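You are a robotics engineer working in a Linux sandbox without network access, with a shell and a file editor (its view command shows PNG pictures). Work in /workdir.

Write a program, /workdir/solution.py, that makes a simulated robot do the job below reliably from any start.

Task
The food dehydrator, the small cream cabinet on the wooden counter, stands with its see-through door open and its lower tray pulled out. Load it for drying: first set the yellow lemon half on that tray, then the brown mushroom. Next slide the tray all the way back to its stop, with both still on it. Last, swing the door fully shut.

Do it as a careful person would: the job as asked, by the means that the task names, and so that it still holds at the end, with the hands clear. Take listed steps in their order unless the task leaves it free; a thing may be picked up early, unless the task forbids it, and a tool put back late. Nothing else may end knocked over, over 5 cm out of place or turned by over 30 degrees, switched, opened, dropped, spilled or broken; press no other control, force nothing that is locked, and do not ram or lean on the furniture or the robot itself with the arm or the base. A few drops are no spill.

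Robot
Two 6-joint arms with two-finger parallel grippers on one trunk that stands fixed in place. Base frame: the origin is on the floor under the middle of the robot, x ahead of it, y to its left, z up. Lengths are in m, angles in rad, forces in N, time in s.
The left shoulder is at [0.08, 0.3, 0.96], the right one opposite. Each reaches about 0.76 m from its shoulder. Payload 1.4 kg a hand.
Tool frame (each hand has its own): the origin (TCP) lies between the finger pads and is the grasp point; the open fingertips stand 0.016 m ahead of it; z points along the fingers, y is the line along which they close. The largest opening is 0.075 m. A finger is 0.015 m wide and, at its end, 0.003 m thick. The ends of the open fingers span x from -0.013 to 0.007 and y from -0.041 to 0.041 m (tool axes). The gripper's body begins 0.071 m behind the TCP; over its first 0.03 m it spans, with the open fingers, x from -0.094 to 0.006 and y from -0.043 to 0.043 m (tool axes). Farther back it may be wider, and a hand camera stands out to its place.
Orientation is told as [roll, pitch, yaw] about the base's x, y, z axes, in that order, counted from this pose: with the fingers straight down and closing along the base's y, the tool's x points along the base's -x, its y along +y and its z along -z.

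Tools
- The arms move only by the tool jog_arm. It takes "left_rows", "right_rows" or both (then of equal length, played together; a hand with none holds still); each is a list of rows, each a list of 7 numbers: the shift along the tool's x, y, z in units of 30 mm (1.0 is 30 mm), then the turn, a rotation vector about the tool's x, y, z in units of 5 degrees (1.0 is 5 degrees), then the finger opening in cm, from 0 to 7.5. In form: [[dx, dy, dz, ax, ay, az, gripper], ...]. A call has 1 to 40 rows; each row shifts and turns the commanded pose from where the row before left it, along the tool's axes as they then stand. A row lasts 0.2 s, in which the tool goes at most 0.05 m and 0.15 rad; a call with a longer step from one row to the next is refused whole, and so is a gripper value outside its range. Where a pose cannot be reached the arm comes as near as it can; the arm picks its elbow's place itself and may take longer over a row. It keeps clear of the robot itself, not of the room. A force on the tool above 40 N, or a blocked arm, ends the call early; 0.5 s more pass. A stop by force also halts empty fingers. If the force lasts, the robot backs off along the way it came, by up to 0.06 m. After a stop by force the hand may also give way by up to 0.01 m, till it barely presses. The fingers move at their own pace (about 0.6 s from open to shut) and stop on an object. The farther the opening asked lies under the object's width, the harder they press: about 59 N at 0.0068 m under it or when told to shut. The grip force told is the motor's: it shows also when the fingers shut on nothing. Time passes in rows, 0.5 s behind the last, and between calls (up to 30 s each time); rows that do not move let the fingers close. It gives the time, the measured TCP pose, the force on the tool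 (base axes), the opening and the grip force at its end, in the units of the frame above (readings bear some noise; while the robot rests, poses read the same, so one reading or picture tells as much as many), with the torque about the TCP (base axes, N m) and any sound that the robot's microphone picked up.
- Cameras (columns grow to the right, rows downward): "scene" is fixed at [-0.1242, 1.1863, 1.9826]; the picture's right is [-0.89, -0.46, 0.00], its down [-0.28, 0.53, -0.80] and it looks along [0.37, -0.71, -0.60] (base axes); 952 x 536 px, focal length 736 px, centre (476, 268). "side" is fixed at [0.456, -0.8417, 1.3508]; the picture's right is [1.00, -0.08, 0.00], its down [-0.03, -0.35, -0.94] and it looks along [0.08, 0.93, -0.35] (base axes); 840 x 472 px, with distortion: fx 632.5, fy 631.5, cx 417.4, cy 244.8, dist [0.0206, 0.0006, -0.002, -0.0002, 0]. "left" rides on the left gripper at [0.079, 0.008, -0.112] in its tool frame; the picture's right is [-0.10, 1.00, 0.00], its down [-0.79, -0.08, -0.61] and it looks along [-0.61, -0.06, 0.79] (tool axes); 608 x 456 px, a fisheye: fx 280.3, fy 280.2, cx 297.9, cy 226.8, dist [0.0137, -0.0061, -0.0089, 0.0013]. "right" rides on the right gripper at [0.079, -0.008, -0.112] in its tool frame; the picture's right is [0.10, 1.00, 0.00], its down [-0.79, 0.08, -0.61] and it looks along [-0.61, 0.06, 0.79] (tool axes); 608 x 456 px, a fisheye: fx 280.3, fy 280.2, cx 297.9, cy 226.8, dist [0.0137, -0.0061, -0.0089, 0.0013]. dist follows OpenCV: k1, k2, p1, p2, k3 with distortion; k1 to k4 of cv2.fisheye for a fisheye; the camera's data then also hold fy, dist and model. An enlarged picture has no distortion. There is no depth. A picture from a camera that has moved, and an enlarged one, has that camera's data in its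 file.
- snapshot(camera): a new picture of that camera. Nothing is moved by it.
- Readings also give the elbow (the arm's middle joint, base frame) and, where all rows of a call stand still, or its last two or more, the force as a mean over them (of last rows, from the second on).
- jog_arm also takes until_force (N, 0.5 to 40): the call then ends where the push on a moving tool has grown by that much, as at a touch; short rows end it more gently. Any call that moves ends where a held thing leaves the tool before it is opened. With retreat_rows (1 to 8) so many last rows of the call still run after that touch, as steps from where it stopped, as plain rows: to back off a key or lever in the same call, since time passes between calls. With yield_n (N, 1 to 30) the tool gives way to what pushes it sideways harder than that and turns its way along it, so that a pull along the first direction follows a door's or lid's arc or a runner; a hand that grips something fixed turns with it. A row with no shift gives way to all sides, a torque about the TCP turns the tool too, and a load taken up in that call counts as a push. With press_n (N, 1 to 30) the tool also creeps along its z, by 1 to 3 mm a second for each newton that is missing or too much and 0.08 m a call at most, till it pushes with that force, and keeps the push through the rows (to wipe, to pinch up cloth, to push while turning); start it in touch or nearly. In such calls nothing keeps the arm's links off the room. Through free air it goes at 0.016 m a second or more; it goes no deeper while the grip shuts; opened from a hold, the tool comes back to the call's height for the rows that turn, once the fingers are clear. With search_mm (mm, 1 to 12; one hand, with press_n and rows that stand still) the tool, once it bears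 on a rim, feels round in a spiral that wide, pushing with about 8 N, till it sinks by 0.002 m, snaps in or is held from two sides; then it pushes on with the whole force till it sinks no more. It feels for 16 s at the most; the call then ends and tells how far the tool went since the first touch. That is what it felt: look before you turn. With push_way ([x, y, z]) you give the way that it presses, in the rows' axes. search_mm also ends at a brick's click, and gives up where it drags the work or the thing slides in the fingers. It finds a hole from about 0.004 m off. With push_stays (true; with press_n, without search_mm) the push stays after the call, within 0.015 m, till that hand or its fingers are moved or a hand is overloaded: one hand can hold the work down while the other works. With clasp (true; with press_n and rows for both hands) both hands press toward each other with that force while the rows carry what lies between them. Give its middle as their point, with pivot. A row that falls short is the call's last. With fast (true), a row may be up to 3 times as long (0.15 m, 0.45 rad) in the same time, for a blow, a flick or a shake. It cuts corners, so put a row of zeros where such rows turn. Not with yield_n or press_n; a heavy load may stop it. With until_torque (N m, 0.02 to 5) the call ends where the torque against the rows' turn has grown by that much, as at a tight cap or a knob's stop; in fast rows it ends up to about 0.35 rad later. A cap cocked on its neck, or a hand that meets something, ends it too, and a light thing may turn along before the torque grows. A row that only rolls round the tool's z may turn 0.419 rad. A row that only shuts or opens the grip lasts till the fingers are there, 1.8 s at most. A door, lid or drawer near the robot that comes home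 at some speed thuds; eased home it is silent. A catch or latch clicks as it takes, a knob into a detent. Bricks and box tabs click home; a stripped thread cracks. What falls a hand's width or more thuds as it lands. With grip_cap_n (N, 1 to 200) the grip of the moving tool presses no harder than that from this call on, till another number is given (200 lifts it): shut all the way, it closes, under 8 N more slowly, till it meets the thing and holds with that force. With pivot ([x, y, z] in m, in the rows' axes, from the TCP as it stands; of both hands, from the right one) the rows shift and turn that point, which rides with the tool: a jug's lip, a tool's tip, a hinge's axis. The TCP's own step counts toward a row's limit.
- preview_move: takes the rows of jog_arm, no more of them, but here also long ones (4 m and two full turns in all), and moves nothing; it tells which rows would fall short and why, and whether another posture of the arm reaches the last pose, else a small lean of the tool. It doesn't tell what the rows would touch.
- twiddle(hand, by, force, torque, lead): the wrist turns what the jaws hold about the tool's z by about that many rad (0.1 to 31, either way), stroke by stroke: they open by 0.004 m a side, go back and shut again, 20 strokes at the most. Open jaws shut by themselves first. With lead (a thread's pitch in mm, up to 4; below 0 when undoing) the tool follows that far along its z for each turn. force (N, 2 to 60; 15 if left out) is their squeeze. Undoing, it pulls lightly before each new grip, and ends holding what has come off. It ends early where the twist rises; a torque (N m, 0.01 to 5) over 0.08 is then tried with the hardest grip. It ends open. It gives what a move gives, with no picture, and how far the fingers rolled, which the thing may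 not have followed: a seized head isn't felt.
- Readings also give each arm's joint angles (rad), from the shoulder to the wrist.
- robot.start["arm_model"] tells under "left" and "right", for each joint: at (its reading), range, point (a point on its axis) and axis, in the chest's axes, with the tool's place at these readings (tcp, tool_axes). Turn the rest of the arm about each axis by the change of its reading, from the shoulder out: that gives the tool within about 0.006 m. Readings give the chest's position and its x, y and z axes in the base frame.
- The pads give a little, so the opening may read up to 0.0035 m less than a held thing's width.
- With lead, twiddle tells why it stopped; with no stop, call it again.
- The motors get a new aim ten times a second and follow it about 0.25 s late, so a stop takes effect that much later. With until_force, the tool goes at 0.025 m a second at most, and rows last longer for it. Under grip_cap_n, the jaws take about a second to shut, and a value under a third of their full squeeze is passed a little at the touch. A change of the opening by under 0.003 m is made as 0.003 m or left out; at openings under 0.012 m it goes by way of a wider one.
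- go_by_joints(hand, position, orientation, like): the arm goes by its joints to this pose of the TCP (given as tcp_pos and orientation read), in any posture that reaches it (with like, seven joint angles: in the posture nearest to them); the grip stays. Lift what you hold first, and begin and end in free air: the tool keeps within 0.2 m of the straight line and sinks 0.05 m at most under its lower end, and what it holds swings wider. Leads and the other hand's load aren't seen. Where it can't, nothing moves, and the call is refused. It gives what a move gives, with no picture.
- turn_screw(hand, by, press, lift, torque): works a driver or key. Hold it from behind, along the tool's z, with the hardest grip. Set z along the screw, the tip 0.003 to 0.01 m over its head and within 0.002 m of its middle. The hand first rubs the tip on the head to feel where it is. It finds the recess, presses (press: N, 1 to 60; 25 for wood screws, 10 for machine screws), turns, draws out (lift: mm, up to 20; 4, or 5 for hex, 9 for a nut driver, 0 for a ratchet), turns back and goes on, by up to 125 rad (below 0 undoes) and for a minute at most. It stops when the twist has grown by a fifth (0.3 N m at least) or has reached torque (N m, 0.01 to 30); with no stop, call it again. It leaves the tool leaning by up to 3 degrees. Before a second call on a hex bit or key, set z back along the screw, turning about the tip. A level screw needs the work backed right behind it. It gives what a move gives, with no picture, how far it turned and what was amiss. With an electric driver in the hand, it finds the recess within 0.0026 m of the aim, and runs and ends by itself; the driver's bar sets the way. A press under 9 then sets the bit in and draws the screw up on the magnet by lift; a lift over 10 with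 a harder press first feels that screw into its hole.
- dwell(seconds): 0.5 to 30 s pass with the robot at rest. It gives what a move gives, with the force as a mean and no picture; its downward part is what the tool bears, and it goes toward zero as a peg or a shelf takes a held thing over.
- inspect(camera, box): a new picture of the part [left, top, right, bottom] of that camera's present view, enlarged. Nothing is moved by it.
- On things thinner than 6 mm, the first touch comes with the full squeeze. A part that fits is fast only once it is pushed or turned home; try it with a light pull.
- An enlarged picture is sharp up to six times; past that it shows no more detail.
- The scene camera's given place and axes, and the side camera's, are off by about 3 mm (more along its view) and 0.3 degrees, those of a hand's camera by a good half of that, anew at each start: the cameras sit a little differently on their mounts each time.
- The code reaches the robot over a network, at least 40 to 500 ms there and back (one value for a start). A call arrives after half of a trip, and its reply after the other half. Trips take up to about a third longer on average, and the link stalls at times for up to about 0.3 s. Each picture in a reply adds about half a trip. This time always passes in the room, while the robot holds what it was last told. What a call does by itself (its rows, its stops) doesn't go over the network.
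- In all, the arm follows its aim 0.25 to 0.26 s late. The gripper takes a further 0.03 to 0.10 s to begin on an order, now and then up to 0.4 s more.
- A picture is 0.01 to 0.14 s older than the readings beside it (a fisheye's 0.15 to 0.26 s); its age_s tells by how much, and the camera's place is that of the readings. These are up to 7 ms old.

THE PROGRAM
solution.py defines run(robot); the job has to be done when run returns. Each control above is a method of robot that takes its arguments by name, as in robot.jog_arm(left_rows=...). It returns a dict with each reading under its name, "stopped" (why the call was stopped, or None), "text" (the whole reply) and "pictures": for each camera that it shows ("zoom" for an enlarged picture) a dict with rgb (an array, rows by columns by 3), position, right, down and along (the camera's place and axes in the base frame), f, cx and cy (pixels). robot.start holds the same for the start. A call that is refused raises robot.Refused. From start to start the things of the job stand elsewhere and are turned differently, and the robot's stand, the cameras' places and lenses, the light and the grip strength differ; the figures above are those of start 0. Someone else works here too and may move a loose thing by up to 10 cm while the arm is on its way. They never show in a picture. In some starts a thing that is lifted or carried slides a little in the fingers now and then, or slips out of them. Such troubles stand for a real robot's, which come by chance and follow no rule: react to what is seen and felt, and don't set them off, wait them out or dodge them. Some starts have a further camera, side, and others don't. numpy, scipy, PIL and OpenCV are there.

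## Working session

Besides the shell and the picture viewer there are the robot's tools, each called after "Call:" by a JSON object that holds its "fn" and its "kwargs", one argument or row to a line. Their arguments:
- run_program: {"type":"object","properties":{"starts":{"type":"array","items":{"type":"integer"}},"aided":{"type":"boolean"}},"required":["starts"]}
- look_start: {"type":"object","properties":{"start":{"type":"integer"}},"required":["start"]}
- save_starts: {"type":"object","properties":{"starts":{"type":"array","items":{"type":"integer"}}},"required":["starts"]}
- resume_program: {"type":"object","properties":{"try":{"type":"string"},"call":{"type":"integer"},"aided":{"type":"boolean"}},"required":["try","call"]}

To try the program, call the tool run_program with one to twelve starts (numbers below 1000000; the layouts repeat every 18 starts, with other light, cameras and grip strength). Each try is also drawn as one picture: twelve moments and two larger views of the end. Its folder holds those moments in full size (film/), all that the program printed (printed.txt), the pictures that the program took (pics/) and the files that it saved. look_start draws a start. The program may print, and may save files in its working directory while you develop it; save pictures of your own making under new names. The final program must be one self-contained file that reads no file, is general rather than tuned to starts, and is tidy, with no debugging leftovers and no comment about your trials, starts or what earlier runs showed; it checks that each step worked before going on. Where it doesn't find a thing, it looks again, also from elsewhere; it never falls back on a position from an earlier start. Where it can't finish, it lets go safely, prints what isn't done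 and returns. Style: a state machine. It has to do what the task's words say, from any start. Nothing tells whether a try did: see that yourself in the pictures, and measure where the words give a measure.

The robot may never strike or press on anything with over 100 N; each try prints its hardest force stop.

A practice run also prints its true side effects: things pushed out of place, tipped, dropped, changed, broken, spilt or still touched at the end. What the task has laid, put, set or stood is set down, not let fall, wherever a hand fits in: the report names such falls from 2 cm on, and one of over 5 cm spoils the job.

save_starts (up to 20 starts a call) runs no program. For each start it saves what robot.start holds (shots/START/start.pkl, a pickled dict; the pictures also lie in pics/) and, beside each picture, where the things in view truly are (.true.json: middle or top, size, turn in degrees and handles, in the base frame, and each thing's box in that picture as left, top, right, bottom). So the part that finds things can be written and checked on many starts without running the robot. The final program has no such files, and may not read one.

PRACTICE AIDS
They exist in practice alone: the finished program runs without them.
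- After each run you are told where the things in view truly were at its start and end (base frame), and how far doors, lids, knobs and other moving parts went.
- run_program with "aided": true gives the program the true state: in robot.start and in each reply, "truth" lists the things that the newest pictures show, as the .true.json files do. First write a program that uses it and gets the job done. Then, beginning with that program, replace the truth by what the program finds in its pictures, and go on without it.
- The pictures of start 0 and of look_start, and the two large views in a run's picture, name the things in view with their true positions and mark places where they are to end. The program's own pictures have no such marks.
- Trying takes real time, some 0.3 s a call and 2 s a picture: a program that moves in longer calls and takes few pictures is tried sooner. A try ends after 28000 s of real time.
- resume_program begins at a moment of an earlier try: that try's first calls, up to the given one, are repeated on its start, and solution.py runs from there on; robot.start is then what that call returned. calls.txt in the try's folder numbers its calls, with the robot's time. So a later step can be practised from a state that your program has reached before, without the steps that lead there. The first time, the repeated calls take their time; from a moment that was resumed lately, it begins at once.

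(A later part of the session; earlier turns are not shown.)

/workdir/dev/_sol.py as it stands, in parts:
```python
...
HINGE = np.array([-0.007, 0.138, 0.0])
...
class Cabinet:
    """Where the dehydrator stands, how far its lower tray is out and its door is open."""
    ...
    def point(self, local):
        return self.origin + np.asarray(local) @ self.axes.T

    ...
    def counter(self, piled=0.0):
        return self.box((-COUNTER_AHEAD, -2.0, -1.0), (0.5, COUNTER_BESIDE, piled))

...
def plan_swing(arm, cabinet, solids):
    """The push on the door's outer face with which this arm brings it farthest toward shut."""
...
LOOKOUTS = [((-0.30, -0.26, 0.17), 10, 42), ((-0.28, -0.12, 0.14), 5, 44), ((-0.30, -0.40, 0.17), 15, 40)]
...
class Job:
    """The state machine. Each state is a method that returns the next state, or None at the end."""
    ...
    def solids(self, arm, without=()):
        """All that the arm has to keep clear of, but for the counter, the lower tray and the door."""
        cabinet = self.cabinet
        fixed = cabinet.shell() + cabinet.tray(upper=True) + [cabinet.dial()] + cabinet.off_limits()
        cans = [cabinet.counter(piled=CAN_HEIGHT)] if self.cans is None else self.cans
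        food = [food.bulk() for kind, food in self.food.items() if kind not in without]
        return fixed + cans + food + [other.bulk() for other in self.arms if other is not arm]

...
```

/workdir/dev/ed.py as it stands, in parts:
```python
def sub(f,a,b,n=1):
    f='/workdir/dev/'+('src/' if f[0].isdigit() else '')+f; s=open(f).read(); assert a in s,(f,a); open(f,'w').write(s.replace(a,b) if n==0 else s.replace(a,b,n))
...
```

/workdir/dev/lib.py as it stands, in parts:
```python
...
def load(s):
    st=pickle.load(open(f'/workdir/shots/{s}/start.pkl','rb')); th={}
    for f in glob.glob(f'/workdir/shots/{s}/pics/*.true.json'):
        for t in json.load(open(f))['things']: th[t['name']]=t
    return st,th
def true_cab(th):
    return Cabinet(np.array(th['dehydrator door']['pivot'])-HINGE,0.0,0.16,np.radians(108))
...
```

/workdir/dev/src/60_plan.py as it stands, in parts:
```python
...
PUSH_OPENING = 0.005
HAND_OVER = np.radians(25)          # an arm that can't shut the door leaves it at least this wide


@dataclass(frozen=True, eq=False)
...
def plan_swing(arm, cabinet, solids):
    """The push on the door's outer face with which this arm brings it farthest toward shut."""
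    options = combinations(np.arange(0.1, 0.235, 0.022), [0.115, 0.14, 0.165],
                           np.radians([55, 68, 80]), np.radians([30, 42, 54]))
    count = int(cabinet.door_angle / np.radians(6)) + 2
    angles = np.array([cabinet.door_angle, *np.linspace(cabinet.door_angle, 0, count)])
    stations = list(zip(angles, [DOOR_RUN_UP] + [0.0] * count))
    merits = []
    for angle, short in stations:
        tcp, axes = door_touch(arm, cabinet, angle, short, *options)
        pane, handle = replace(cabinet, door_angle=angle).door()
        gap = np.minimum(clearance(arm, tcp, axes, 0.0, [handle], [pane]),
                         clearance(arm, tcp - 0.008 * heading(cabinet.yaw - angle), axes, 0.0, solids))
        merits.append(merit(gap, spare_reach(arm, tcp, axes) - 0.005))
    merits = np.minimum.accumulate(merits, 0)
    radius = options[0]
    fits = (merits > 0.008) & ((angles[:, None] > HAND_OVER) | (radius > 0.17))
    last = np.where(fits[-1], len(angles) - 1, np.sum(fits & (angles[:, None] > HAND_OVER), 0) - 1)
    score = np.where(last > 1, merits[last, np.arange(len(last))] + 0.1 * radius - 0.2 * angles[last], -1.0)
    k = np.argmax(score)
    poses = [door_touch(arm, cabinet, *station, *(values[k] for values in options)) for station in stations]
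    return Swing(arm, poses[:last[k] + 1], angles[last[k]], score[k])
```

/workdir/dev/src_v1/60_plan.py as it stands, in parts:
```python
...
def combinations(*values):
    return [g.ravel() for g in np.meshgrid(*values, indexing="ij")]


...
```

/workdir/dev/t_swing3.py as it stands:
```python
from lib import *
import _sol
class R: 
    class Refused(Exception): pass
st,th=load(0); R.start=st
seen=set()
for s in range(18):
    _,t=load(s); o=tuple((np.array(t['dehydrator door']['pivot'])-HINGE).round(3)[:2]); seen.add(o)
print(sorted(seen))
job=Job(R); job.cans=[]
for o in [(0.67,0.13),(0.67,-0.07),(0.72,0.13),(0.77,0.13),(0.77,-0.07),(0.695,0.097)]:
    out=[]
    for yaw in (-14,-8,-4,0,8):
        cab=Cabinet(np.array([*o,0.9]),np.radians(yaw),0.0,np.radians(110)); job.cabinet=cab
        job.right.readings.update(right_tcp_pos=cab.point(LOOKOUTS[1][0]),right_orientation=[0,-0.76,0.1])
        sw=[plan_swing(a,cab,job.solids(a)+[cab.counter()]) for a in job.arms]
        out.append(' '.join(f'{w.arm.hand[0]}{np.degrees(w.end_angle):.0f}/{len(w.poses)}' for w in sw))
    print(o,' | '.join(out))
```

```bash
cd /workdir/dev; cat src/50_control.py; cat src/10_arm.py; cat ed.py mk.sh rep.sh
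```

```text
# ------------------------------------------------------------------ moving an arm

ROW_SHIFT, ROW_TURN, MOST_ROWS = 0.03, np.radians(5), 40
FREE, CAREFUL, CREEP, GLIDE, EASE = 0.028, 0.012, 0.005, 0.003, 0.0003      # tool travel in one row
JAW_STEP = 0.004                    # smaller changes of the opening aren't made as told
OVERRUN = 0.014                     # a push that gets this far past where it should end has met nothing
LEAST_SQUEEZE = 1.4                 # a grip of so many newtons carries the food
FRICTION_LAG = np.radians([0.17, 0.65, 0.42, 0.38, 0.28, 0.3])      # each joint trails its command by so much
FIRST_DOUBT = np.concatenate([np.radians([1.0, 1.0, 1.2, 2.5, 2.5, 2.5]), [0.007, 0.007, 0.003]])
DRIFT = np.concatenate([np.radians([0.3, 0.3, 0.4, 0.8, 0.8, 0.8]), [0.001, 0.001, 0.001]])


class Blocked(Exception):
    """A move met something or lost its load, or no free way was found."""


def shifted(pose, shift):
    return pose[0] + shift, pose[1]


class Arm:
    """One arm. Its poses are the hand's true ones, as far as the sightings so far tell."""

    def __init__(self, robot, hand, readings):
        self.robot, self.hand, self.readings = robot, hand, readings
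        self.kinematics = Kinematics(robot.start, hand)
        self.errors, self.covariance = np.zeros(len(FIRST_DOUBT)), np.diag(FIRST_DOUBT ** 2)
        self.opening = self.width
        self.aim = self.reading()       # the reading that the present command gives in free air
        self.drag = np.zeros(6)         # which way friction holds each joint back, from -1 to 1
        self.clicks = 0                 # how many were heard while it moved

    @property
    def width(self):
        return float(np.clip(self.readings[f"{self.hand}_grip_width"], 0, WIDE_OPEN))

    @property
    def squeeze(self):
        return self.readings[f"{self.hand}_gripper_force"]

    @property
    def holds(self):
        """Whether the fingers press on something as thick as the food."""
        return self.width > 0.025 and self.squeeze > 0.45

    @property
    def force(self):
        return np.array(self.readings[f"{self.hand}_wrist_force"])

    def reading(self):
        angles = self.readings[f"{self.hand}_orientation"]
        axes = Rotation.from_euler("xyz", angles).as_matrix() @ FINGERS_DOWN
        return np.array(self.readings[f"{self.hand}_tcp_pos"]), axes

    def pose(self):
        tcp, axes = self.reading()
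        error = self.kinematics.effect(tcp, axes) @ self.errors
        return tcp + error[3:], turn(error[:3]) @ axes

    def balls(self):
        return self.kinematics.balls(*self.pose(), self.width)

    def bulk(self):
        """The arm as an obstacle to the other one."""
        centres, radii = self.balls()
        keep = [2, 14, 22, 34, 37, *range(-11, -3)]
        return Balls(centres[keep], np.maximum(radii[keep], 0.05))

    def reading_for(self, tcp, axes):
        read_tcp, read_axes = tcp, axes
        for _ in range(3):
            error = self.kinematics.effect(read_tcp, read_axes) @ self.errors
            read_tcp, read_axes = tcp - error[3:], turn(-error[:3]) @ axes
        return read_tcp, read_axes

    def command(self):
        tcp, axes = self.aim
        lead = self.kinematics.effect(tcp, axes)[:, :6] @ (FRICTION_LAG * self.drag)
        return tcp + lead[3:], turn(lead[:3]) @ axes

    def jog(self, rows, openings=None, **limits):
        """Play rows of [shift, turn]; returns why they were stopped, or None."""
        rows = [[*map(float, row), 100 * float(opening)]
                for row, opening in zip(rows, openings or [self.opening] * len(rows))]
        for first in range(0, len(rows), MOST_ROWS):
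            try:
                reply = self.robot.jog_arm(**{f"{self.hand}_rows": rows[first:first + MOST_ROWS]}, **limits)
            except self.robot.Refused as refusal:
                reply = {"stopped": str(refusal)}
            self.readings.update(reply)
            self.clicks += "click" in str(reply.get("heard"))
            if reply["stopped"]:
                self.aim, self.drag = self.reading(), np.zeros(6)
                return reply["stopped"]
            if "out of reach" in reply["text"]:
                wanted, self.aim = self.aim, self.reading()
                if np.linalg.norm(wanted[0] - self.aim[0]) > 0.02:
                    return "a pose on its way is out of reach"
        return None

    def follow(self, poses, step):
        """Go through the poses in straight lines, leading each joint by what friction takes."""
        rows, travel, command = [], 0.0, self.command()
        for pose in poses:
            (tcp, axes), (to_tcp, to_axes) = self.aim, self.reading_for(*pose)
            shift, twist = to_tcp - tcp, rotvec(to_axes @ axes.T)
            count = int(max(np.linalg.norm(shift) / step, np.linalg.norm(twist) / min(5 * step, 0.1))) + 1
            for share in np.arange(1, count + 1) / count:
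                self.aim = tcp + share * shift, turn(share * twist) @ axes
                effect = self.kinematics.effect(*self.aim)[:, :6]
                joints = np.linalg.lstsq(effect, np.concatenate([twist, shift]) / count, rcond=1e-3)[0]
                self.drag = np.clip(self.drag + 8 * joints / FRICTION_LAG, -1, 1)
                (was, was_axes), command = command, self.command()
                rows.append(np.concatenate([(command[0] - was) @ was_axes / ROW_SHIFT,
                                            rotvec(was_axes.T @ command[1]) / ROW_TURN]))
            travel += np.linalg.norm(shift) + 0.15 * np.linalg.norm(twist)
        self.covariance = self.covariance + np.diag(DRIFT ** 2) * (min(travel, 0.3) / 0.3)
        stopped = self.jog(rows + [np.zeros(6)])
        if stopped:
            raise Blocked(f"the {self.hand} arm: {stopped}")

    def go(self, poses, step, within=0.005):
        """Go through the poses in free air, then make up for what the soft joints leave of the last one."""
        self.follow(poses, step)
        for _ in range(3):
            self.aim = self.reading()
            if self.miss(poses[-1]) < within:
                break
            self.follow(poses[-1:], CAREFUL)

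    def slide(self, pose, way, stations, step):
        """Go along a line to these distances past the pose, steering back onto the line at each."""
        for distance in stations:
            self.follow([shifted(pose, distance * way)], step)
            stray = self.reading()[0] - self.aim[0]
            self.aim = shifted(self.aim, np.clip(stray - (stray @ way) * way, -0.008, 0.008))

    def press(self, pose, way, give):
        """Push on from just before the pose until the hand is held back by `give`; returns how far past it that is.

        Half as much will do if the force has grown too. Alone it won't, as the joints move in small jerks.
        """
        history = []
        for depth in np.arange(-0.006, 0.04, 0.6 * give):
            self.follow([shifted(pose, depth * way)], EASE)
            reached, force = (self.pose()[0] - pose[0]) @ way, -self.force @ way
            now = np.array([depth - reached, force])
            lag, strain = now - np.median(history or [now], 0)
            history.append(now)
            held_back = lag > (give / 2 if strain > 4 else give) and reached > -0.009
            if held_back or reached > OVERRUN or force > 30:
                break
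        return reached

    def miss(self, pose):
        tcp, axes = self.pose()
        return max(np.linalg.norm(pose[0] - tcp), 0.1 * np.linalg.norm(rotvec(pose[1] @ axes.T)))

    def open_to(self, opening, **limits):
        self.opening = opening
        self.jog([np.zeros(6)] * 2, **limits)

    def grip(self, kind):
        """Close gently on food of this kind, a millimetre farther at each go; returns whether the fingers hold.

        Jaws that are held back from the opening asked snap on by a further step. So for soft food the nip is
        less than their least step: they make that whole step, and so are past the opening asked when they stop.
        """
        gape = kind.gape
        steps = [*np.arange(gape + JAW_STEP, self.opening - JAW_STEP, JAW_STEP)[::-1]]
        self.jog([np.zeros(6)] * len(steps), steps, grip_cap_n=kind.cap)
        for _ in range(7):
            self.open_to(gape, grip_cap_n=kind.cap)
            gape = self.width - 0.0008
            self.open_to(self.width - kind.nip)
            if self.squeeze > LEAST_SQUEEZE:
                return True
            self.open_to(gape + JAW_STEP)
        return False

    def shut(self, force):
        self.opening = 0.0
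        self.jog([np.zeros(6)] * 3, grip_cap_n=force)

    def snapshot(self):
        return self.robot.snapshot(camera=self.hand)["pictures"][self.hand]

    def view(self, picture):
        """A picture just taken by this hand, with its camera where it truly is."""
        (read_tcp, read_axes), (tcp, axes) = self.reading(), self.pose()
        twist = axes @ read_axes.T
        return hand_view(moved(picture, twist, tcp + twist @ (picture["position"] - read_tcp)), tcp, axes, self.width)

    def sight(self, view, cabinet):
        """Learn the arm's errors from the cabinet in a hand picture; returns whether that worked."""
        effect = self.kinematics.effect(*self.reading())
        change, covariance, share = sight_cabinet(view, self.pose()[0], cabinet, effect, self.covariance)
        if share < GOOD_FIT:
            return False
        self.errors = self.errors + change[:-1]
        self.covariance = covariance[:-1, :-1] + np.diag(DRIFT ** 2) * 0.1
        return True


# ------------------------------------------------------------------ the arm's reach and bulk

SHOULDER_OFFSET, UPPER_ARM, FOREARM, WRIST_LINK = 0.02, 0.264, 0.2522, 0.0741
ELBOW_STRAIGHT = 0.2402             # the elbow's reading with the arm stretched
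WRIST_IN_TOOL = np.array([-0.0443, 0.0, -0.166])
CAMERA_IN_TOOL = np.array([0.079, 0.0, -0.112])
WIDE_OPEN = 0.075

# Balls (x, y, z, radius) in the tool frame; a finger's y counts from its inner face.
FINGER_BALLS = np.array([
    [0.002, 0.002, 0.013, 0.003], [-0.008, 0.002, 0.013, 0.003],
    [0.003, 0.003, 0.000, 0.004], [-0.011, 0.003, 0.000, 0.004],
    [0.003, 0.006, -0.017, 0.006], [-0.017, 0.005, -0.017, 0.006],
    [0.003, 0.010, -0.036, 0.010], [-0.027, 0.008, -0.036, 0.009],
    [0.002, 0.018, -0.058, 0.013], [-0.025, 0.016, -0.058, 0.013],
    [-0.050, 0.008, -0.060, 0.010], [-0.075, 0.005, -0.063, 0.009]])
BODY_BALLS = np.array(
    [[x, y, -0.083, 0.014] for x in (-0.082, -0.056, -0.03, -0.005) for y in (-0.032, 0.0, 0.032)]
    + [[-0.044, 0.0, z, 0.031] for z in (-0.115, -0.14, -0.165, -0.19)])
CAMERA_BALLS = np.array([[x, 0.0, -0.123, 0.007] for x in (0.0, 0.02, 0.04, 0.06)]
                        + [[0.085, y, -0.120, 0.0125] for y in (-0.007, 0.007)])


def finger_balls(opening):
    one = FINGER_BALLS + [0, opening / 2, 0, 0]
    return np.vstack([one, one * [1, -1, 1, 1]])


def tip_corners(opening):
    return np.array([[x, y * (opening / 2 + 0.003), 0.016] for x in (-0.013, 0.007) for y in (-1, 1)])


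class Posture(NamedTuple):
    spare: np.ndarray               # reach in hand (m); below 0 where the pose can't be taken
    shoulder: np.ndarray
    elbow: np.ndarray
    knuckle: np.ndarray
    wrist: np.ndarray
    sideways: np.ndarray            # axis of the shoulder, elbow and knuckle
    across: np.ndarray              # axis of the wrist's swing


class Kinematics:
    """Closed-form reach of one arm, for many tool poses at once."""

    def __init__(self, start, hand):
        model = start["arm_model"][hand]
        chest = np.array(start["chest position"])
        points = np.array(model["point"])
        self.base = chest + [points[0, 0], points[0, 1], points[1, 2]]
        self.limits = np.array(model["range"])[[1, 3, 4, 5, 6]]
        # what the hand may meet of the robot itself: the plate that bears the arms, and the shoulder
        self.body = [Box(chest, 0.0, (-0.3, -0.35, -1.0), (0.17, 0.35, -0.09)), Post(self.base - 0.1 * UP, 0.07, 0.14)]

    def solve(self, tcp, axes):
        wrist = tcp + axes @ WRIST_IN_TOOL
        outward = unit((wrist - self.base) * [1, 1, 0])
        sideways = np.cross(UP, outward)
        x, y, z = axes[..., 0], axes[..., 1], axes[..., 2]
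        swing = np.sum(z * sideways, -1)
        link = unit(z - swing[..., None] * sideways)
        across = np.cross(sideways, link)
        knuckle = wrist - WRIST_LINK * link
        shoulder = self.base + SHOULDER_OFFSET * outward
        length = np.linalg.norm(knuckle - shoulder, axis=-1)

        def inner(a, b, c):
            return np.arccos(np.clip((a * a + b * b - c * c) / (2 * a * b), -1, 1))

        def from_upright(v):
            return np.arctan2(np.sum(v * outward, -1), v[..., 2])

        lean = from_upright(knuckle - shoulder) - inner(UPPER_ARM, length, FOREARM)
        bend = np.pi - inner(UPPER_ARM, FOREARM, length) + ELBOW_STRAIGHT
        pitch = (from_upright(link) - lean - bend + np.pi) % (2 * np.pi) - np.pi
        roll = np.arctan2(np.sum(y * across, -1), np.sum(x * across, -1))
        joints = np.stack([lean, bend, pitch, np.pi / 2 + np.arcsin(np.clip(swing, -1, 1)), roll], -1)
        room = np.minimum(joints - self.limits[:, 0], self.limits[:, 1] - joints).min(-1)
        spare = np.minimum(UPPER_ARM + FOREARM - length, 0.15 * room)
        elbow = shoulder + UPPER_ARM * (np.sin(lean)[..., None] * outward + np.cos(lean)[..., None] * UP)
        return Posture(spare, shoulder, elbow, knuckle, wrist, sideways, across)

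    def balls(self, tcp, axes, opening):
        """Centres and radii of the balls that stand for the fingers, the hand and the arm, in that order."""
        hand = np.vstack([finger_balls(opening), BODY_BALLS, CAMERA_BALLS])
        at = self.solve(tcp, axes)
        links = [at.wrist - 0.072 * at.across, at.knuckle, at.elbow]
        links += [at.elbow + k * (at.knuckle - at.elbow) for k in (0.2, 0.4, 0.6, 0.8)]
        links += [at.shoulder + k * (at.elbow - at.shoulder) for k in (0.2, 0.5, 0.8)]
        placed = tcp[..., None, :] + hand[:, :3] @ np.swapaxes(axes, -1, -2)
        return (np.concatenate([placed, np.stack(links, -2)], -2),
                np.concatenate([hand[:, 3], [0.042, 0.045, 0.06] + [0.05] * 7]))

    def effect(self, tcp, axes):
        """How small errors of the six joints and of the arm's stand turn (rows 0-2) and shift the tool."""
        at = self.solve(tcp, axes)
        joints = [(UP, self.base), (at.sideways, at.shoulder), (at.sideways, at.elbow),
                  (at.sideways, at.knuckle), (at.across, at.wrist), (axes[:, 2], at.wrist)]
        columns = [np.concatenate([axis, np.cross(axis, tcp - point)]) for axis, point in joints]
        return np.hstack([np.array(columns).T, np.eye(6)[:, 3:]])
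def sub(f,a,b,n=1):
    f='/workdir/dev/'+('src/' if f[0].isdigit() else '')+f; s=open(f).read(); assert a in s,(f,a); open(f,'w').write(s.replace(a,b) if n==0 else s.replace(a,b,n))
def between(f,a,b,new):
    f='/workdir/dev/'+('src/' if f[0].isdigit() else '')+f; s=open(f).read(); i=s.index(a); j=s.index(b,i) if b else len(s); open(f,'w').write(s[:i]+new+s[j:])
#!/bin/bash
# mk.sh extra1.py ... : library + extras -> solution.py
cd /workdir/dev; cat src/[0-8]*.py "$@" > ../solution.py; python3 -m py_compile ../solution.py && echo built; rm -rf ../__pycache__
#!/bin/bash
# rep.sh NNN : one line of states per start
for d in /workdir/runs/$1_start*; do echo "$(basename $d): $(grep -E '^[a-z]|BLOCKED|heard|Error|  press' $d/dev.txt | sed -E 's/ t=.*//; s/ +! [0-9]+ //; s/ +press #[0-9]+ reached//; s/; the commanded.*//; s/.heard.: //' | cut -c1-90 | tr '\n' ' ' | sed 's/survey approach close_in take carry set_down/PICK/g')"; done
```

```bash
cd /workdir/dev; cat lib.py | head -30; cat > t_swing5.py <<'EOF'
from lib import *
import _sol
class R: 
    class Refused(Exception): pass
st,th=load(0); R.start=st
job=Job(R); job.cans=[]
for s in range(18):
    st,t=load(s); R.start=st; job=Job(R); job.cans=[]
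    cab0=true_cab(t) if 'true_cab' in globals() else None
    o=np.array(t['dehydrator door']['pivot'])-HINGE
    out=[]
    for ang in (100,110,118):
        cab=Cabinet(np.array([*o[:2],0.9]),0.0,0.0,np.radians(ang)); job.cabinet=cab
        job.right.readings.update(right_tcp_pos=cab.point(LOOKOUTS[1][0]),right_orientation=[0,-0.76,0.1])
        sw=[plan_swing(a,cab,job.solids(a)+[cab.counter()]) for a in job.arms]
        out.append(' '.join(f'{w.arm.hand[0]}{np.degrees(w.end_angle):.0f}/{len(w.poses)}/{w.merit:.4f}' for w in sw))
    print(s,o.round(3),' | '.join(out))
EOF
python3 t_swing5.py > /tmp/sw_a.txt; cat /tmp/sw_a.txt
```

```text
import glob, json, pickle, sys, os, time
_src=''.join(open(f).read() for f in sorted(glob.glob('/workdir/dev/src/[0-8]*.py')))
open('/workdir/dev/_sol.py','w').write(_src)
sys.path.insert(0,'/workdir/dev')
from _sol import *
import _sol
np.set_printoptions(precision=4,suppress=True,linewidth=200)
def load(s):
    st=pickle.load(open(f'/workdir/shots/{s}/start.pkl','rb')); th={}
    for f in glob.glob(f'/workdir/shots/{s}/pics/*.true.json'):
        for t in json.load(open(f))['things']: th[t['name']]=t
    return st,th
def true_cab(th):
    return Cabinet(np.array(th['dehydrator door']['pivot'])-HINGE,0.0,0.16,np.radians(108))
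def pose_of(r,h): return np.array(r[h+'_tcp_pos']), Rotation.from_euler('xyz',r[h+'_orientation']).as_matrix()@FINGERS_DOWN
def canvas(v,s=1):
    im=v.picture['rgb'][:,:,::-1].copy(); im[v.blocked>0]=im[v.blocked>0]//2+np.array([60,0,0],np.uint8)
    return cv2.resize(im,None,fx=s,fy=s,interpolation=cv2.INTER_CUBIC)
def dots(im,uv,col=(0,0,255),s=1,r=1):
    for u,w in np.reshape(uv,(-1,2)):
        if abs(u)<5000 and abs(w)<5000: cv2.circle(im,(int(((u+.5)*s-.5)*8),int(((w+.5)*s-.5)*8)),int(r*8),col,-1,cv2.LINE_AA,3)
def mont(ims,n,path='/workdir/dev/a.png'):
    h=max(i.shape[0] for i in ims);w=max(i.shape[1] for i in ims)
    ims=[cv2.copyMakeBorder(i,0,h-i.shape[0],0,w-i.shape[1],0) for i in ims]
    while len(ims)%n: ims.append(np.zeros_like(ims[0]))
    cv2.imwrite(path,np.vstack([np.hstack(ims[i:i+n]) for i in range(0,len(ims),n)]))
def fixed_view(st,c):
    v=View(st['pictures'][c])
    for h in('left','right'):
        v.block(*Kinematics(st,h).balls(*pose_of(st,h),0.075),0.012)
0 [0.72 0.03 0.9 ] l0/19/0.0404 r0/0/-1.0000 | l0/21/0.0372 r0/0/-1.0000 | l0/22/0.0372 r0/0/-1.0000
1 [ 0.77 -0.02  0.9 ] l29/14/-0.0599 r0/0/-1.0000 | l29/16/-0.0606 r0/0/-1.0000 | l30/17/-0.0636 r0/0/-1.0000
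2 [0.72 0.03 0.9 ] l0/19/0.0404 r0/0/-1.0000 | l0/21/0.0372 r0/0/-1.0000 | l0/22/0.0372 r0/0/-1.0000
3 [ 0.72 -0.02  0.9 ] l29/14/-0.0577 r0/0/-1.0000 | l29/16/-0.0560 r0/0/-1.0000 | l30/17/-0.0592 r0/0/-1.0000
4 [0.72 0.03 0.9 ] l0/19/0.0404 r0/0/-1.0000 | l0/21/0.0372 r0/0/-1.0000 | l0/22/0.0372 r0/0/-1.0000
5 [0.72 0.13 0.9 ] l0/19/0.0404 r0/0/-1.0000 | l0/21/0.0374 r0/0/-1.0000 | l0/0/-1.0000 r0/0/-1.0000
6 [0.67 0.03 0.9 ] l0/19/0.0428 r0/0/-1.0000 | l0/21/0.0428 r0/0/-1.0000 | l0/22/0.0425 r0/0/-1.0000
7 [ 0.72 -0.07  0.9 ] l29/14/-0.0599 r0/0/-1.0000 | l29/16/-0.0606 r0/0/-1.0000 | l30/17/-0.0636 r0/0/-1.0000
8 [ 0.72 -0.02  0.9 ] l29/14/-0.0577 r0/0/-1.0000 | l29/16/-0.0560 r0/0/-1.0000 | l30/17/-0.0592 r0/0/-1.0000
9 [0.67 0.08 0.9 ] l0/19/0.0450 r0/0/-1.0000 | l0/21/0.0450 r0/0/-1.0000 | l30/17/-0.0818 r0/0/-1.0000
10 [0.67 0.03 0.9 ] l0/19/0.0428 r0/0/-1.0000 | l0/21/0.0428 r0/0/-1.0000 | l0/22/0.0425 r0/0/-1.0000
11 [ 0.67 -0.02  0.9 ] l0/19/0.0428 r0/0/-1.0000 | l0/21/0.0404 r0/0/-1.0000 | l0/22/0.0394 r0/0/-1.0000
12 [0.72 0.03 0.9 ] l0/19/0.0404 r0/0/-1.0000 | l0/21/0.0372 r0/0/-1.0000 | l0/22/0.0372 r0/0/-1.0000
13 [0.67 0.08 0.9 ] l0/19/0.0450 r0/0/-1.0000 | l0/21/0.0450 r0/0/-1.0000 | l30/17/-0.0818 r0/0/-1.0000
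14 [0.72 0.03 0.9 ] l0/19/0.0404 r0/0/-1.0000 | l0/21/0.0372 r0/0/-1.0000 | l0/22/0.0372 r0/0/-1.0000
15 [0.72 0.03 0.9 ] l0/19/0.0404 r0/0/-1.0000 | l0/21/0.0372 r0/0/-1.0000 | l0/22/0.0372 r0/0/-1.0000
16 [ 0.77 -0.02  0.9 ] l29/14/-0.0599 r0/0/-1.0000 | l29/16/-0.0606 r0/0/-1.0000 | l30/17/-0.0636 r0/0/-1.0000
17 [ 0.72 -0.02  0.9 ] l29/14/-0.0577 r0/0/-1.0000 | l29/16/-0.0560 r0/0/-1.0000 | l30/17/-0.0592 r0/0/-1.0000
```

```bash
cd /workdir/dev; python3 - <<'EOF'
from ed import *
sub('60_plan.py','''    options = combinations(np.arange(0.1, 0.235, 0.022), [0.115, 0.14, 0.165],
                           np.radians([55, 68, 80]), np.radians([30, 42, 54]))
''','''    options = radius, _, _, slant = combinations(np.arange(0.1, 0.235, 0.022), [0.115, 0.14, 0.165],
                                                 np.radians([55, 68, 80]), np.radians([30, 42, 54, 66]))
''')
sub('60_plan.py','''    radius = options[0]
''','')
sub('60_plan.py','''    score = np.where(last > 1, merits[last, np.arange(len(last))] + 0.1 * radius - 0.2 * angles[last], -1.0)
''','''    score = merits[last, np.arange(len(last))] + 0.1 * radius - 0.2 * angles[last] - np.maximum(slant - SURE_SLANT, 0)
    score = np.where(last > 1, score, -1.0)
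''')
sub('60_plan.py','''HAND_OVER = np.radians(25)          # an arm that can't shut the door leaves it at least this wide
''','''HAND_OVER = np.radians(25)          # an arm that can't shut the door leaves it at least this wide
SURE_SLANT = np.radians(54)         # the fingers meet the door farther off square only if nothing else will do
''')
EOF
python3 t_swing5.py > /tmp/sw_b.txt; diff /tmp/sw_a.txt /tmp/sw_b.txt; python3 t_swing3.py; grep -n "DOOR_WIDEST" src/*.py | head -3
```

```text
6c6
< 5 [0.72 0.13 0.9 ] l0/19/0.0404 r0/0/-1.0000 | l0/21/0.0374 r0/0/-1.0000 | l0/0/-1.0000 r0/0/-1.0000
---
> 5 [0.72 0.13 0.9 ] l0/19/0.0404 r0/0/-1.0000 | l0/21/0.0374 r0/0/-1.0000 | l0/22/-0.1720 r0/0/-1.0000
[(np.float64(0.67), np.float64(-0.02)), (np.float64(0.67), np.float64(0.03)), (np.float64(0.67), np.float64(0.08)), (np.float64(0.72), np.float64(-0.07)), (np.float64(0.72), np.float64(-0.02)), (np.float64(0.72), np.float64(0.03)), (np.float64(0.72), np.float64(0.13)), (np.float64(0.77), np.float64(-0.02))]
(0.67, 0.13) l0/0 r0/0 | l0/21 r0/0 | l29/16 r0/0 | l0/21 r0/0 | l0/21 r0/0
(0.67, -0.07) l0/21 r0/0 | l0/21 r0/0 | l0/21 r0/0 | l0/21 r0/0 | l29/16 r0/0
(0.72, 0.13) l0/0 r0/0 | l0/21 r0/0 | l0/21 r0/0 | l0/21 r0/0 | l0/21 r0/0
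(0.77, 0.13) l0/0 r0/0 | l0/21 r0/0 | l0/21 r0/0 | l0/21 r0/0 | l29/16 r0/0
(0.77, -0.07) l29/16 r0/0 | l29/16 r0/0 | l29/16 r0/0 | l29/16 r0/0 | l29/16 r0/0
(0.695, 0.097) l29/16 r0/0 | l0/21 r0/0 | l0/21 r0/0 | l0/21 r0/0 | l0/21 r0/0
src/00_head.py:35:DOOR_WIDEST = np.radians(110)
src/00_head.py:138:    door_angle: float = DOOR_WIDEST
src/80_job.py:146:        self.cabinet = find_door(views, self.cabinet, DOOR_WIDEST - np.radians(np.arange(40)), bias=0.15)
```

```bash
cd /workdir/dev; cat src/00_head.py src/20_view.py
```

```text
"""Load the food dehydrator: lemon half, then mushroom, on the lower tray; tray in; door shut.

The fixed cameras find the cabinet, the food and what stands in the way. The motors' readings
miss the hand's true pose by millimetres and degrees, so every grasp, set-down and push is
aimed with the hand's own camera. The job itself is the state machine in class Job.

Cabinet frame: the origin is on the counter under the middle of the cabinet's front face,
X points into the cabinet, Y to the left as seen from the front, Z up. Lengths are in m.
"""
from collections import Counter
from contextlib import suppress
from dataclasses import dataclass, replace
from itertools import product
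from typing import Callable, NamedTuple

import cv2
import numpy as np
from scipy.linalg import block_diag
from scipy.spatial.transform import Rotation

# ------------------------------------------------------------------ sizes of things

COUNTER_HEIGHT = 0.90
COUNTER_AHEAD, COUNTER_BESIDE = 0.225, 0.225    # its top runs on this far before the cabinet and left of its middle
CABINET_DEPTH, CABINET_HALF_WIDTH, CABINET_HEIGHT = 0.26, 0.14, 0.26
CABINET_WALL, CAVITY_TOP = 0.01, 0.19
TRAY_DEPTH, TRAY_HALF_WIDTH = 0.212, 0.124
TRAY_BOTTOM, TRAY_MESH, TRAY_RIM = 0.040, 0.043, 0.050
TRAY_HOME = 0.024                   # X of a tray's front rim when it is at its stop
TRAY_TRAVEL = 0.17
TRAY_SPACING = 0.075                # the upper tray lies this much higher
TAB_DEPTH, TAB_HALF_WIDTH, TAB_BOTTOM = 0.02, 0.03, 0.045
HINGE = np.array([-0.007, 0.138, 0.0])
DOOR_WIDTH, DOOR_TOP, DOOR_HALF_THICKNESS = 0.276, 0.195, 0.003
DOOR_WIDEST = np.radians(110)
HANDLE_RADIUS, HANDLE_STANDOFF = 0.254, 0.036

UP = np.array([0.0, 0.0, 1.0])
RANDOM = np.random.default_rng(0)


# ------------------------------------------------------------------ geometry

FINGERS_DOWN = np.diag([-1.0, 1.0, -1.0])


def unit(v):
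    return v / (np.linalg.norm(v, axis=-1, keepdims=True) + 1e-12)


def turn(rotvec):
    return Rotation.from_rotvec(rotvec).as_matrix()


def rotvec(matrix):
    return Rotation.from_matrix(matrix).as_rotvec()


def combinations(*values):
    return [grid.ravel() for grid in np.meshgrid(*values, indexing="ij")]


def places(middle, axes, *spans):
    """A grid of places about a point; each span is (from, to, step) along one of the axes."""
    grid = combinations(*(np.arange(low, high + 1e-6, step) for low, high, step in spans))
    return middle + np.stack(grid, 1) @ axes.T[:len(spans)]


def heading(yaw):
    yaw = np.asarray(yaw, float)
    return np.stack([np.cos(yaw), np.sin(yaw), np.zeros_like(yaw)], -1)


def tool_axes(yaw, tilt, roll=0.0):
    """Tool axes with the fingers raised by `tilt` from straight down toward the heading `yaw`."""
    yaw, tilt, roll = np.broadcast_arrays(yaw, tilt, roll)
    angles = np.stack([yaw, -tilt, -roll], -1).reshape(-1, 3)
    axes = Rotation.from_euler("ZYZ", angles).as_matrix() @ FINGERS_DOWN
    return axes.reshape(yaw.shape + (3, 3))


@dataclass(frozen=True)
class Box:
    """A box from `low` to `high` in a frame that stands at `origin`, turned by `yaw`."""
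    origin: np.ndarray
    yaw: float
    low: tuple
    high: tuple

    def local(self, points):
        return (points - self.origin) @ turn(UP * self.yaw)

    def distance(self, points):
        p = self.local(points)
        out = np.maximum(np.array(self.low) - p, p - np.array(self.high))
        return np.linalg.norm(np.maximum(out, 0), axis=-1) + np.minimum(out.max(-1), 0)

    def hides(self, eye, points):
        """Whether the box lies between the eye and each of the points."""
        start = self.local(eye)
        way = self.local(points) - start + 1e-12
        a = (np.array(self.low) + 5e-4 - start) / way
        b = (np.array(self.high) - 5e-4 - start) / way
        enter, leave = np.minimum(a, b).max(-1), np.maximum(a, b).min(-1)
        return (enter < leave) & (enter < 1) & (leave > 0)


@dataclass(frozen=True)
class Post:
    """An upright cylinder that stands at `foot`."""
    foot: np.ndarray
    radius: float
    height: float

    def distance(self, points):
        p = points - self.foot
        side = np.hypot(p[..., 0], p[..., 1]) - self.radius
        end = np.maximum(p[..., 2] - self.height, -p[..., 2])
        return np.hypot(np.maximum(side, 0), np.maximum(end, 0)) + np.minimum(np.maximum(side, end), 0)


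@dataclass(frozen=True)
class Balls:
    centres: np.ndarray
    radii: np.ndarray

    def distance(self, points):
        squares = np.sum(points ** 2, -1)[..., None] - 2 * points @ self.centres.T + np.sum(self.centres ** 2, -1)
        return (np.sqrt(np.maximum(squares, 0)) - self.radii).min(-1)


@dataclass(frozen=True)
class Cabinet:
    """Where the dehydrator stands, how far its lower tray is out and its door is open."""
    origin: np.ndarray
    yaw: float = 0.0
    tray_out: float = TRAY_TRAVEL
    door_angle: float = DOOR_WIDEST

    @property
    def axes(self):
        return turn(UP * self.yaw)

    @property
    def tray_front(self):
        return TRAY_HOME - self.tray_out

    def point(self, local):
        return self.origin + np.asarray(local) @ self.axes.T

    def local(self, points):
        return (points - self.origin) @ self.axes

    def at_tray_height(self, points):
        return self.local(points)[..., 2] > TRAY_MESH / 2

    def box(self, low, high):
        return Box(self.origin, self.yaw, low, high)

    def shell(self):
        d, w, t = CABINET_DEPTH, CABINET_HALF_WIDTH, CABINET_WALL
        return [self.box((0, -w, CAVITY_TOP), (d, w, CABINET_HEIGHT)),
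                self.box((0, -w, 0), (d, t - w, CAVITY_TOP + t)),
                self.box((0, w - t, 0), (d, w, CAVITY_TOP + t)),
                self.box((d - t, -w, 0), (d, w, CAVITY_TOP + t))]

    def tray(self, upper=False):
        """The tray's plate and its tab."""
        x, z = (TRAY_HOME, TRAY_SPACING) if upper else (self.tray_front, 0.0)
        return [self.box((x, -TRAY_HALF_WIDTH, z + TRAY_BOTTOM), (x + TRAY_DEPTH, TRAY_HALF_WIDTH, z + TRAY_RIM)),
                self.box((x - TAB_DEPTH, -TAB_HALF_WIDTH, z + TAB_BOTTOM), (x, TAB_HALF_WIDTH, z + TRAY_RIM))]

    def door(self):
        """The pane and its handle, in a frame whose -Y runs along the door and -X out of it."""
        hinge, yaw, t = self.point(HINGE), self.yaw - self.door_angle, DOOR_HALF_THICKNESS
        return [Box(hinge, yaw, (-t, -DOOR_WIDTH, 0.003), (t, 0, DOOR_TOP)),
                Box(hinge, yaw, (-HANDLE_STANDOFF, -HANDLE_RADIUS - 0.006, 0.055), (0, 0.006 - HANDLE_RADIUS, 0.145))]

    def dial(self):
        return self.box((-0.024, -0.11, 0.21), (0, -0.07, 0.25))

    def counter(self, piled=0.0):
        return self.box((-COUNTER_AHEAD, -2.0, -1.0), (0.5, COUNTER_BESIDE, piled))

    def off_limits(self):
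        """The room past the counter's end, where other furniture stands."""
        return [self.box((-0.25, 0.35, -1.0), (0.5, 2.0, -0.03)), self.box((-0.17, 0.40, -0.03), (0.5, 2.0, 0.22))]


# ------------------------------------------------------------------ pictures

FIXED_CAMERAS = ("scene", "side")
EDGE_DIRECTIONS = 8


class View:
    """One picture with its camera.

    `colour` holds brightness, warmth and redness as logarithms, so that shade changes only the
    first; `blocked` marks the pixels that show the robot itself.
    """

    def __init__(self, picture):
        self.picture = picture
        self.eye = np.array(picture["position"], float)
        self.axes = np.stack([picture["right"], picture["down"], picture["along"]], 1).astype(float)
        self.focal = np.array([picture["f"], picture.get("fy", picture["f"])], float)
        self.centre = np.array([picture["cx"], picture["cy"]], float) - 0.5
        self.model = picture.get("model")
        self.height, self.width = picture["rgb"].shape[:2]
        self.blocked = np.zeros((self.height, self.width), np.uint8)
        light = np.log(cv2.GaussianBlur(picture["rgb"].astype(np.float32), (0, 0), 0.9) + 8.0)
        red, green, blue = cv2.split(light)
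        self.colour = cv2.merge([(red + green + blue) / 3, red - blue, red - green - (red - blue) / 3])
        weighted = self.colour * np.float32([1.0, 1.0, 3.0])
        self.slope = [cv2.Sobel(weighted, cv2.CV_32F, dx, 1 - dx, ksize=3, scale=1 / 8) for dx in (1, 0)]
        self.maps = {}
        if self.model == "fisheye":
            v, u = np.mgrid[:self.height, :self.width]
            self.blocked[np.hypot(u - self.centre[0], v - self.centre[1]) > 1.1 * self.focal[0]] = 1

    def pixels(self, local):
        """Pixel positions of points given in the camera's own axes."""
        x, y, z = local[..., 0], local[..., 1], local[..., 2]
        k = self.picture.get("dist")
        if self.model == "fisheye":
            r = np.hypot(x, y) + 1e-12
            t = np.arctan2(r, z)
            q = np.minimum(t * t, 2.0)
            scale = t * (1 + q * (k[0] + q * (k[1] + q * (k[2] + q * k[3])))) / r
            a, b = x * scale, y * scale
        else:
            z = np.maximum(z, 1e-3)
            a, b = x / z, y / z
            if self.model == "radial":
                q = np.minimum(a * a + b * b, 2.0)
                scale = 1 + q * (k[0] + q * (k[1] + q * k[4]))
                a, b = (a * scale + 2 * k[2] * a * b + k[3] * (q + 2 * a * a),
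                        b * scale + 2 * k[3] * a * b + k[2] * (q + 2 * b * b))
        return np.stack([a, b], -1) * self.focal + self.centre

    def project(self, points):
        return self.pixels((points - self.eye) @ self.axes)

    def size_of(self, length, point):
        """How many pixels a length takes up at this point."""
        offset = point - self.eye
        depth = np.linalg.norm(offset, axis=-1) if self.model == "fisheye" else offset @ self.axes[:, 2]
        return self.focal[0] * length / np.maximum(depth, 1e-3)

    def index(self, uv):
        u = np.clip(np.rint(uv[..., 0]), 0, self.width - 1).astype(int)
        v = np.clip(np.rint(uv[..., 1]), 0, self.height - 1).astype(int)
        return v, u

    def shows(self, uv):
        inside = (uv[..., 0] > 2) & (uv[..., 0] < self.width - 3) & (uv[..., 1] > 2) & (uv[..., 1] < self.height - 3)
        return inside & (self.blocked[self.index(uv)] == 0)

    def block(self, centres, radii, margin):
        """Mark what the balls cover in the picture."""
        for centre, radius in zip(centres, radii):
            if (centre - self.eye) @ self.axes[:, 2] > radius:
                u, v = np.clip(self.project(centre), -1e4, 1e4)
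                cv2.circle(self.blocked, (int(u), int(v)), int(self.size_of(radius + margin, centre)), 1, -1)

    def contrast(self, uv, normal):
        """The change of colour per pixel across an edge with this normal."""
        if uv.size == 0:
            return np.zeros(uv.shape[:-1])
        dx, dy = (cv2.remap(slope, uv.astype(np.float32), None, cv2.INTER_LINEAR) for slope in self.slope)
        return np.linalg.norm(dx * normal[..., :1] + dy * normal[..., 1:], axis=-1)

    def edge_maps(self, reach):
        """For each direction, how surely (0 to 255) an edge runs that way within about `reach` pixels."""
        if reach not in self.maps:
            if 0 not in self.maps:
                self.maps[0] = [self.thin_edges(k * np.pi / EDGE_DIRECTIONS) for k in range(EDGE_DIRECTIONS)]
            disc = cv2.getStructuringElement(cv2.MORPH_ELLIPSE, (2 * int(reach / 2 + 0.5) + 1,) * 2)
            self.maps[reach] = np.stack([cv2.GaussianBlur(cv2.dilate(m, disc), (0, 0), reach / 2)
                                         for m in self.maps[0]])
        return self.maps[reach]

    def thin_edges(self, angle):
        c, s = float(np.cos(angle)), float(np.sin(angle))
        across = np.linalg.norm(self.slope[0] * c + self.slope[1] * s, axis=-1)
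        along = np.linalg.norm(self.slope[1] * c - self.slope[0] * s, axis=-1)
        strength = np.maximum(across - 1.5 * along - 0.004, 0)
        return np.rint(255 * strength / (strength + 0.025) * (1 - self.blocked)).astype(np.uint8)

    def edge_score(self, uv, normal, reach):
        direction = np.rint(np.arctan2(normal[..., 1], normal[..., 0]) * EDGE_DIRECTIONS / np.pi)
        return self.edge_maps(reach)[(direction.astype(int) % EDGE_DIRECTIONS, *self.index(uv))] / 255

    def nearest_edges(self, uv, normal, reach):
        """Along each normal: the offset (pixels) of the likeliest edge, and how clear it is."""
        steps = np.arange(-np.ceil(reach) - 1, np.ceil(reach) + 1.1, 0.5)
        line = uv[:, None] + steps[:, None] * normal[:, None]
        profile = self.contrast(line, normal[:, None])
        before, here, after = profile[:, :-2], profile[:, 1:-1], profile[:, 2:]
        clear = np.where((here >= before) & (here > after), here / (here + 0.04), 0) * self.shows(line[:, 1:-1])
        best = np.argmax(clear * np.exp(-0.5 * (steps[1:-1] / reach) ** 2), 1)
        pick = np.arange(len(uv)), best
        bend = np.minimum(before[pick] - 2 * here[pick] + after[pick], -1e-9)
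        return steps[1:-1][best] + 0.25 * np.clip((before[pick] - after[pick]) / bend, -1, 1), clear[pick]


def image_normals(view, points, tangents):
    uv = view.project(points)
    way = unit(view.project(points + 1e-3 * tangents) - uv)
    return uv, np.stack([way[..., 1], -way[..., 0]], -1)


def moved(picture, twist, position):
    """The same picture, with its camera turned by the matrix `twist` and put at `position`."""
    return {**picture, "position": position, **{name: twist @ picture[name] for name in ("right", "down", "along")}}


def hand_view(picture, tcp, axes, opening):
    """A hand camera's picture, with the gripper marked."""
    view = View(picture)
    g = opening / 2
    finger = np.array([[0.008, g - 0.001, 0.017], [-0.014, g - 0.001, 0.017], [0.008, g + 0.005, 0.017],
                       [0.008, g + 0.028, -0.057], [0.008, g - 0.001, -0.07], [0.008, g + 0.028, -0.068],
                       [-0.05, g - 0.001, -0.05], [-0.085, g + 0.012, -0.06]])
    body = np.array([[x, y, z] for x in (-0.094, 0.008) for y in (-0.052, 0.052) for z in (-0.06, -0.2)])
    for corners in (finger, finger * [1, -1, 1], body):
        uv = view.project(tcp + corners @ axes.T)
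        cv2.fillConvexPoly(view.blocked, cv2.convexHull(np.rint(uv).astype(np.int32)), 1)
    view.blocked = cv2.dilate(view.blocked, np.ones((7, 7), np.uint8))
    return view
```

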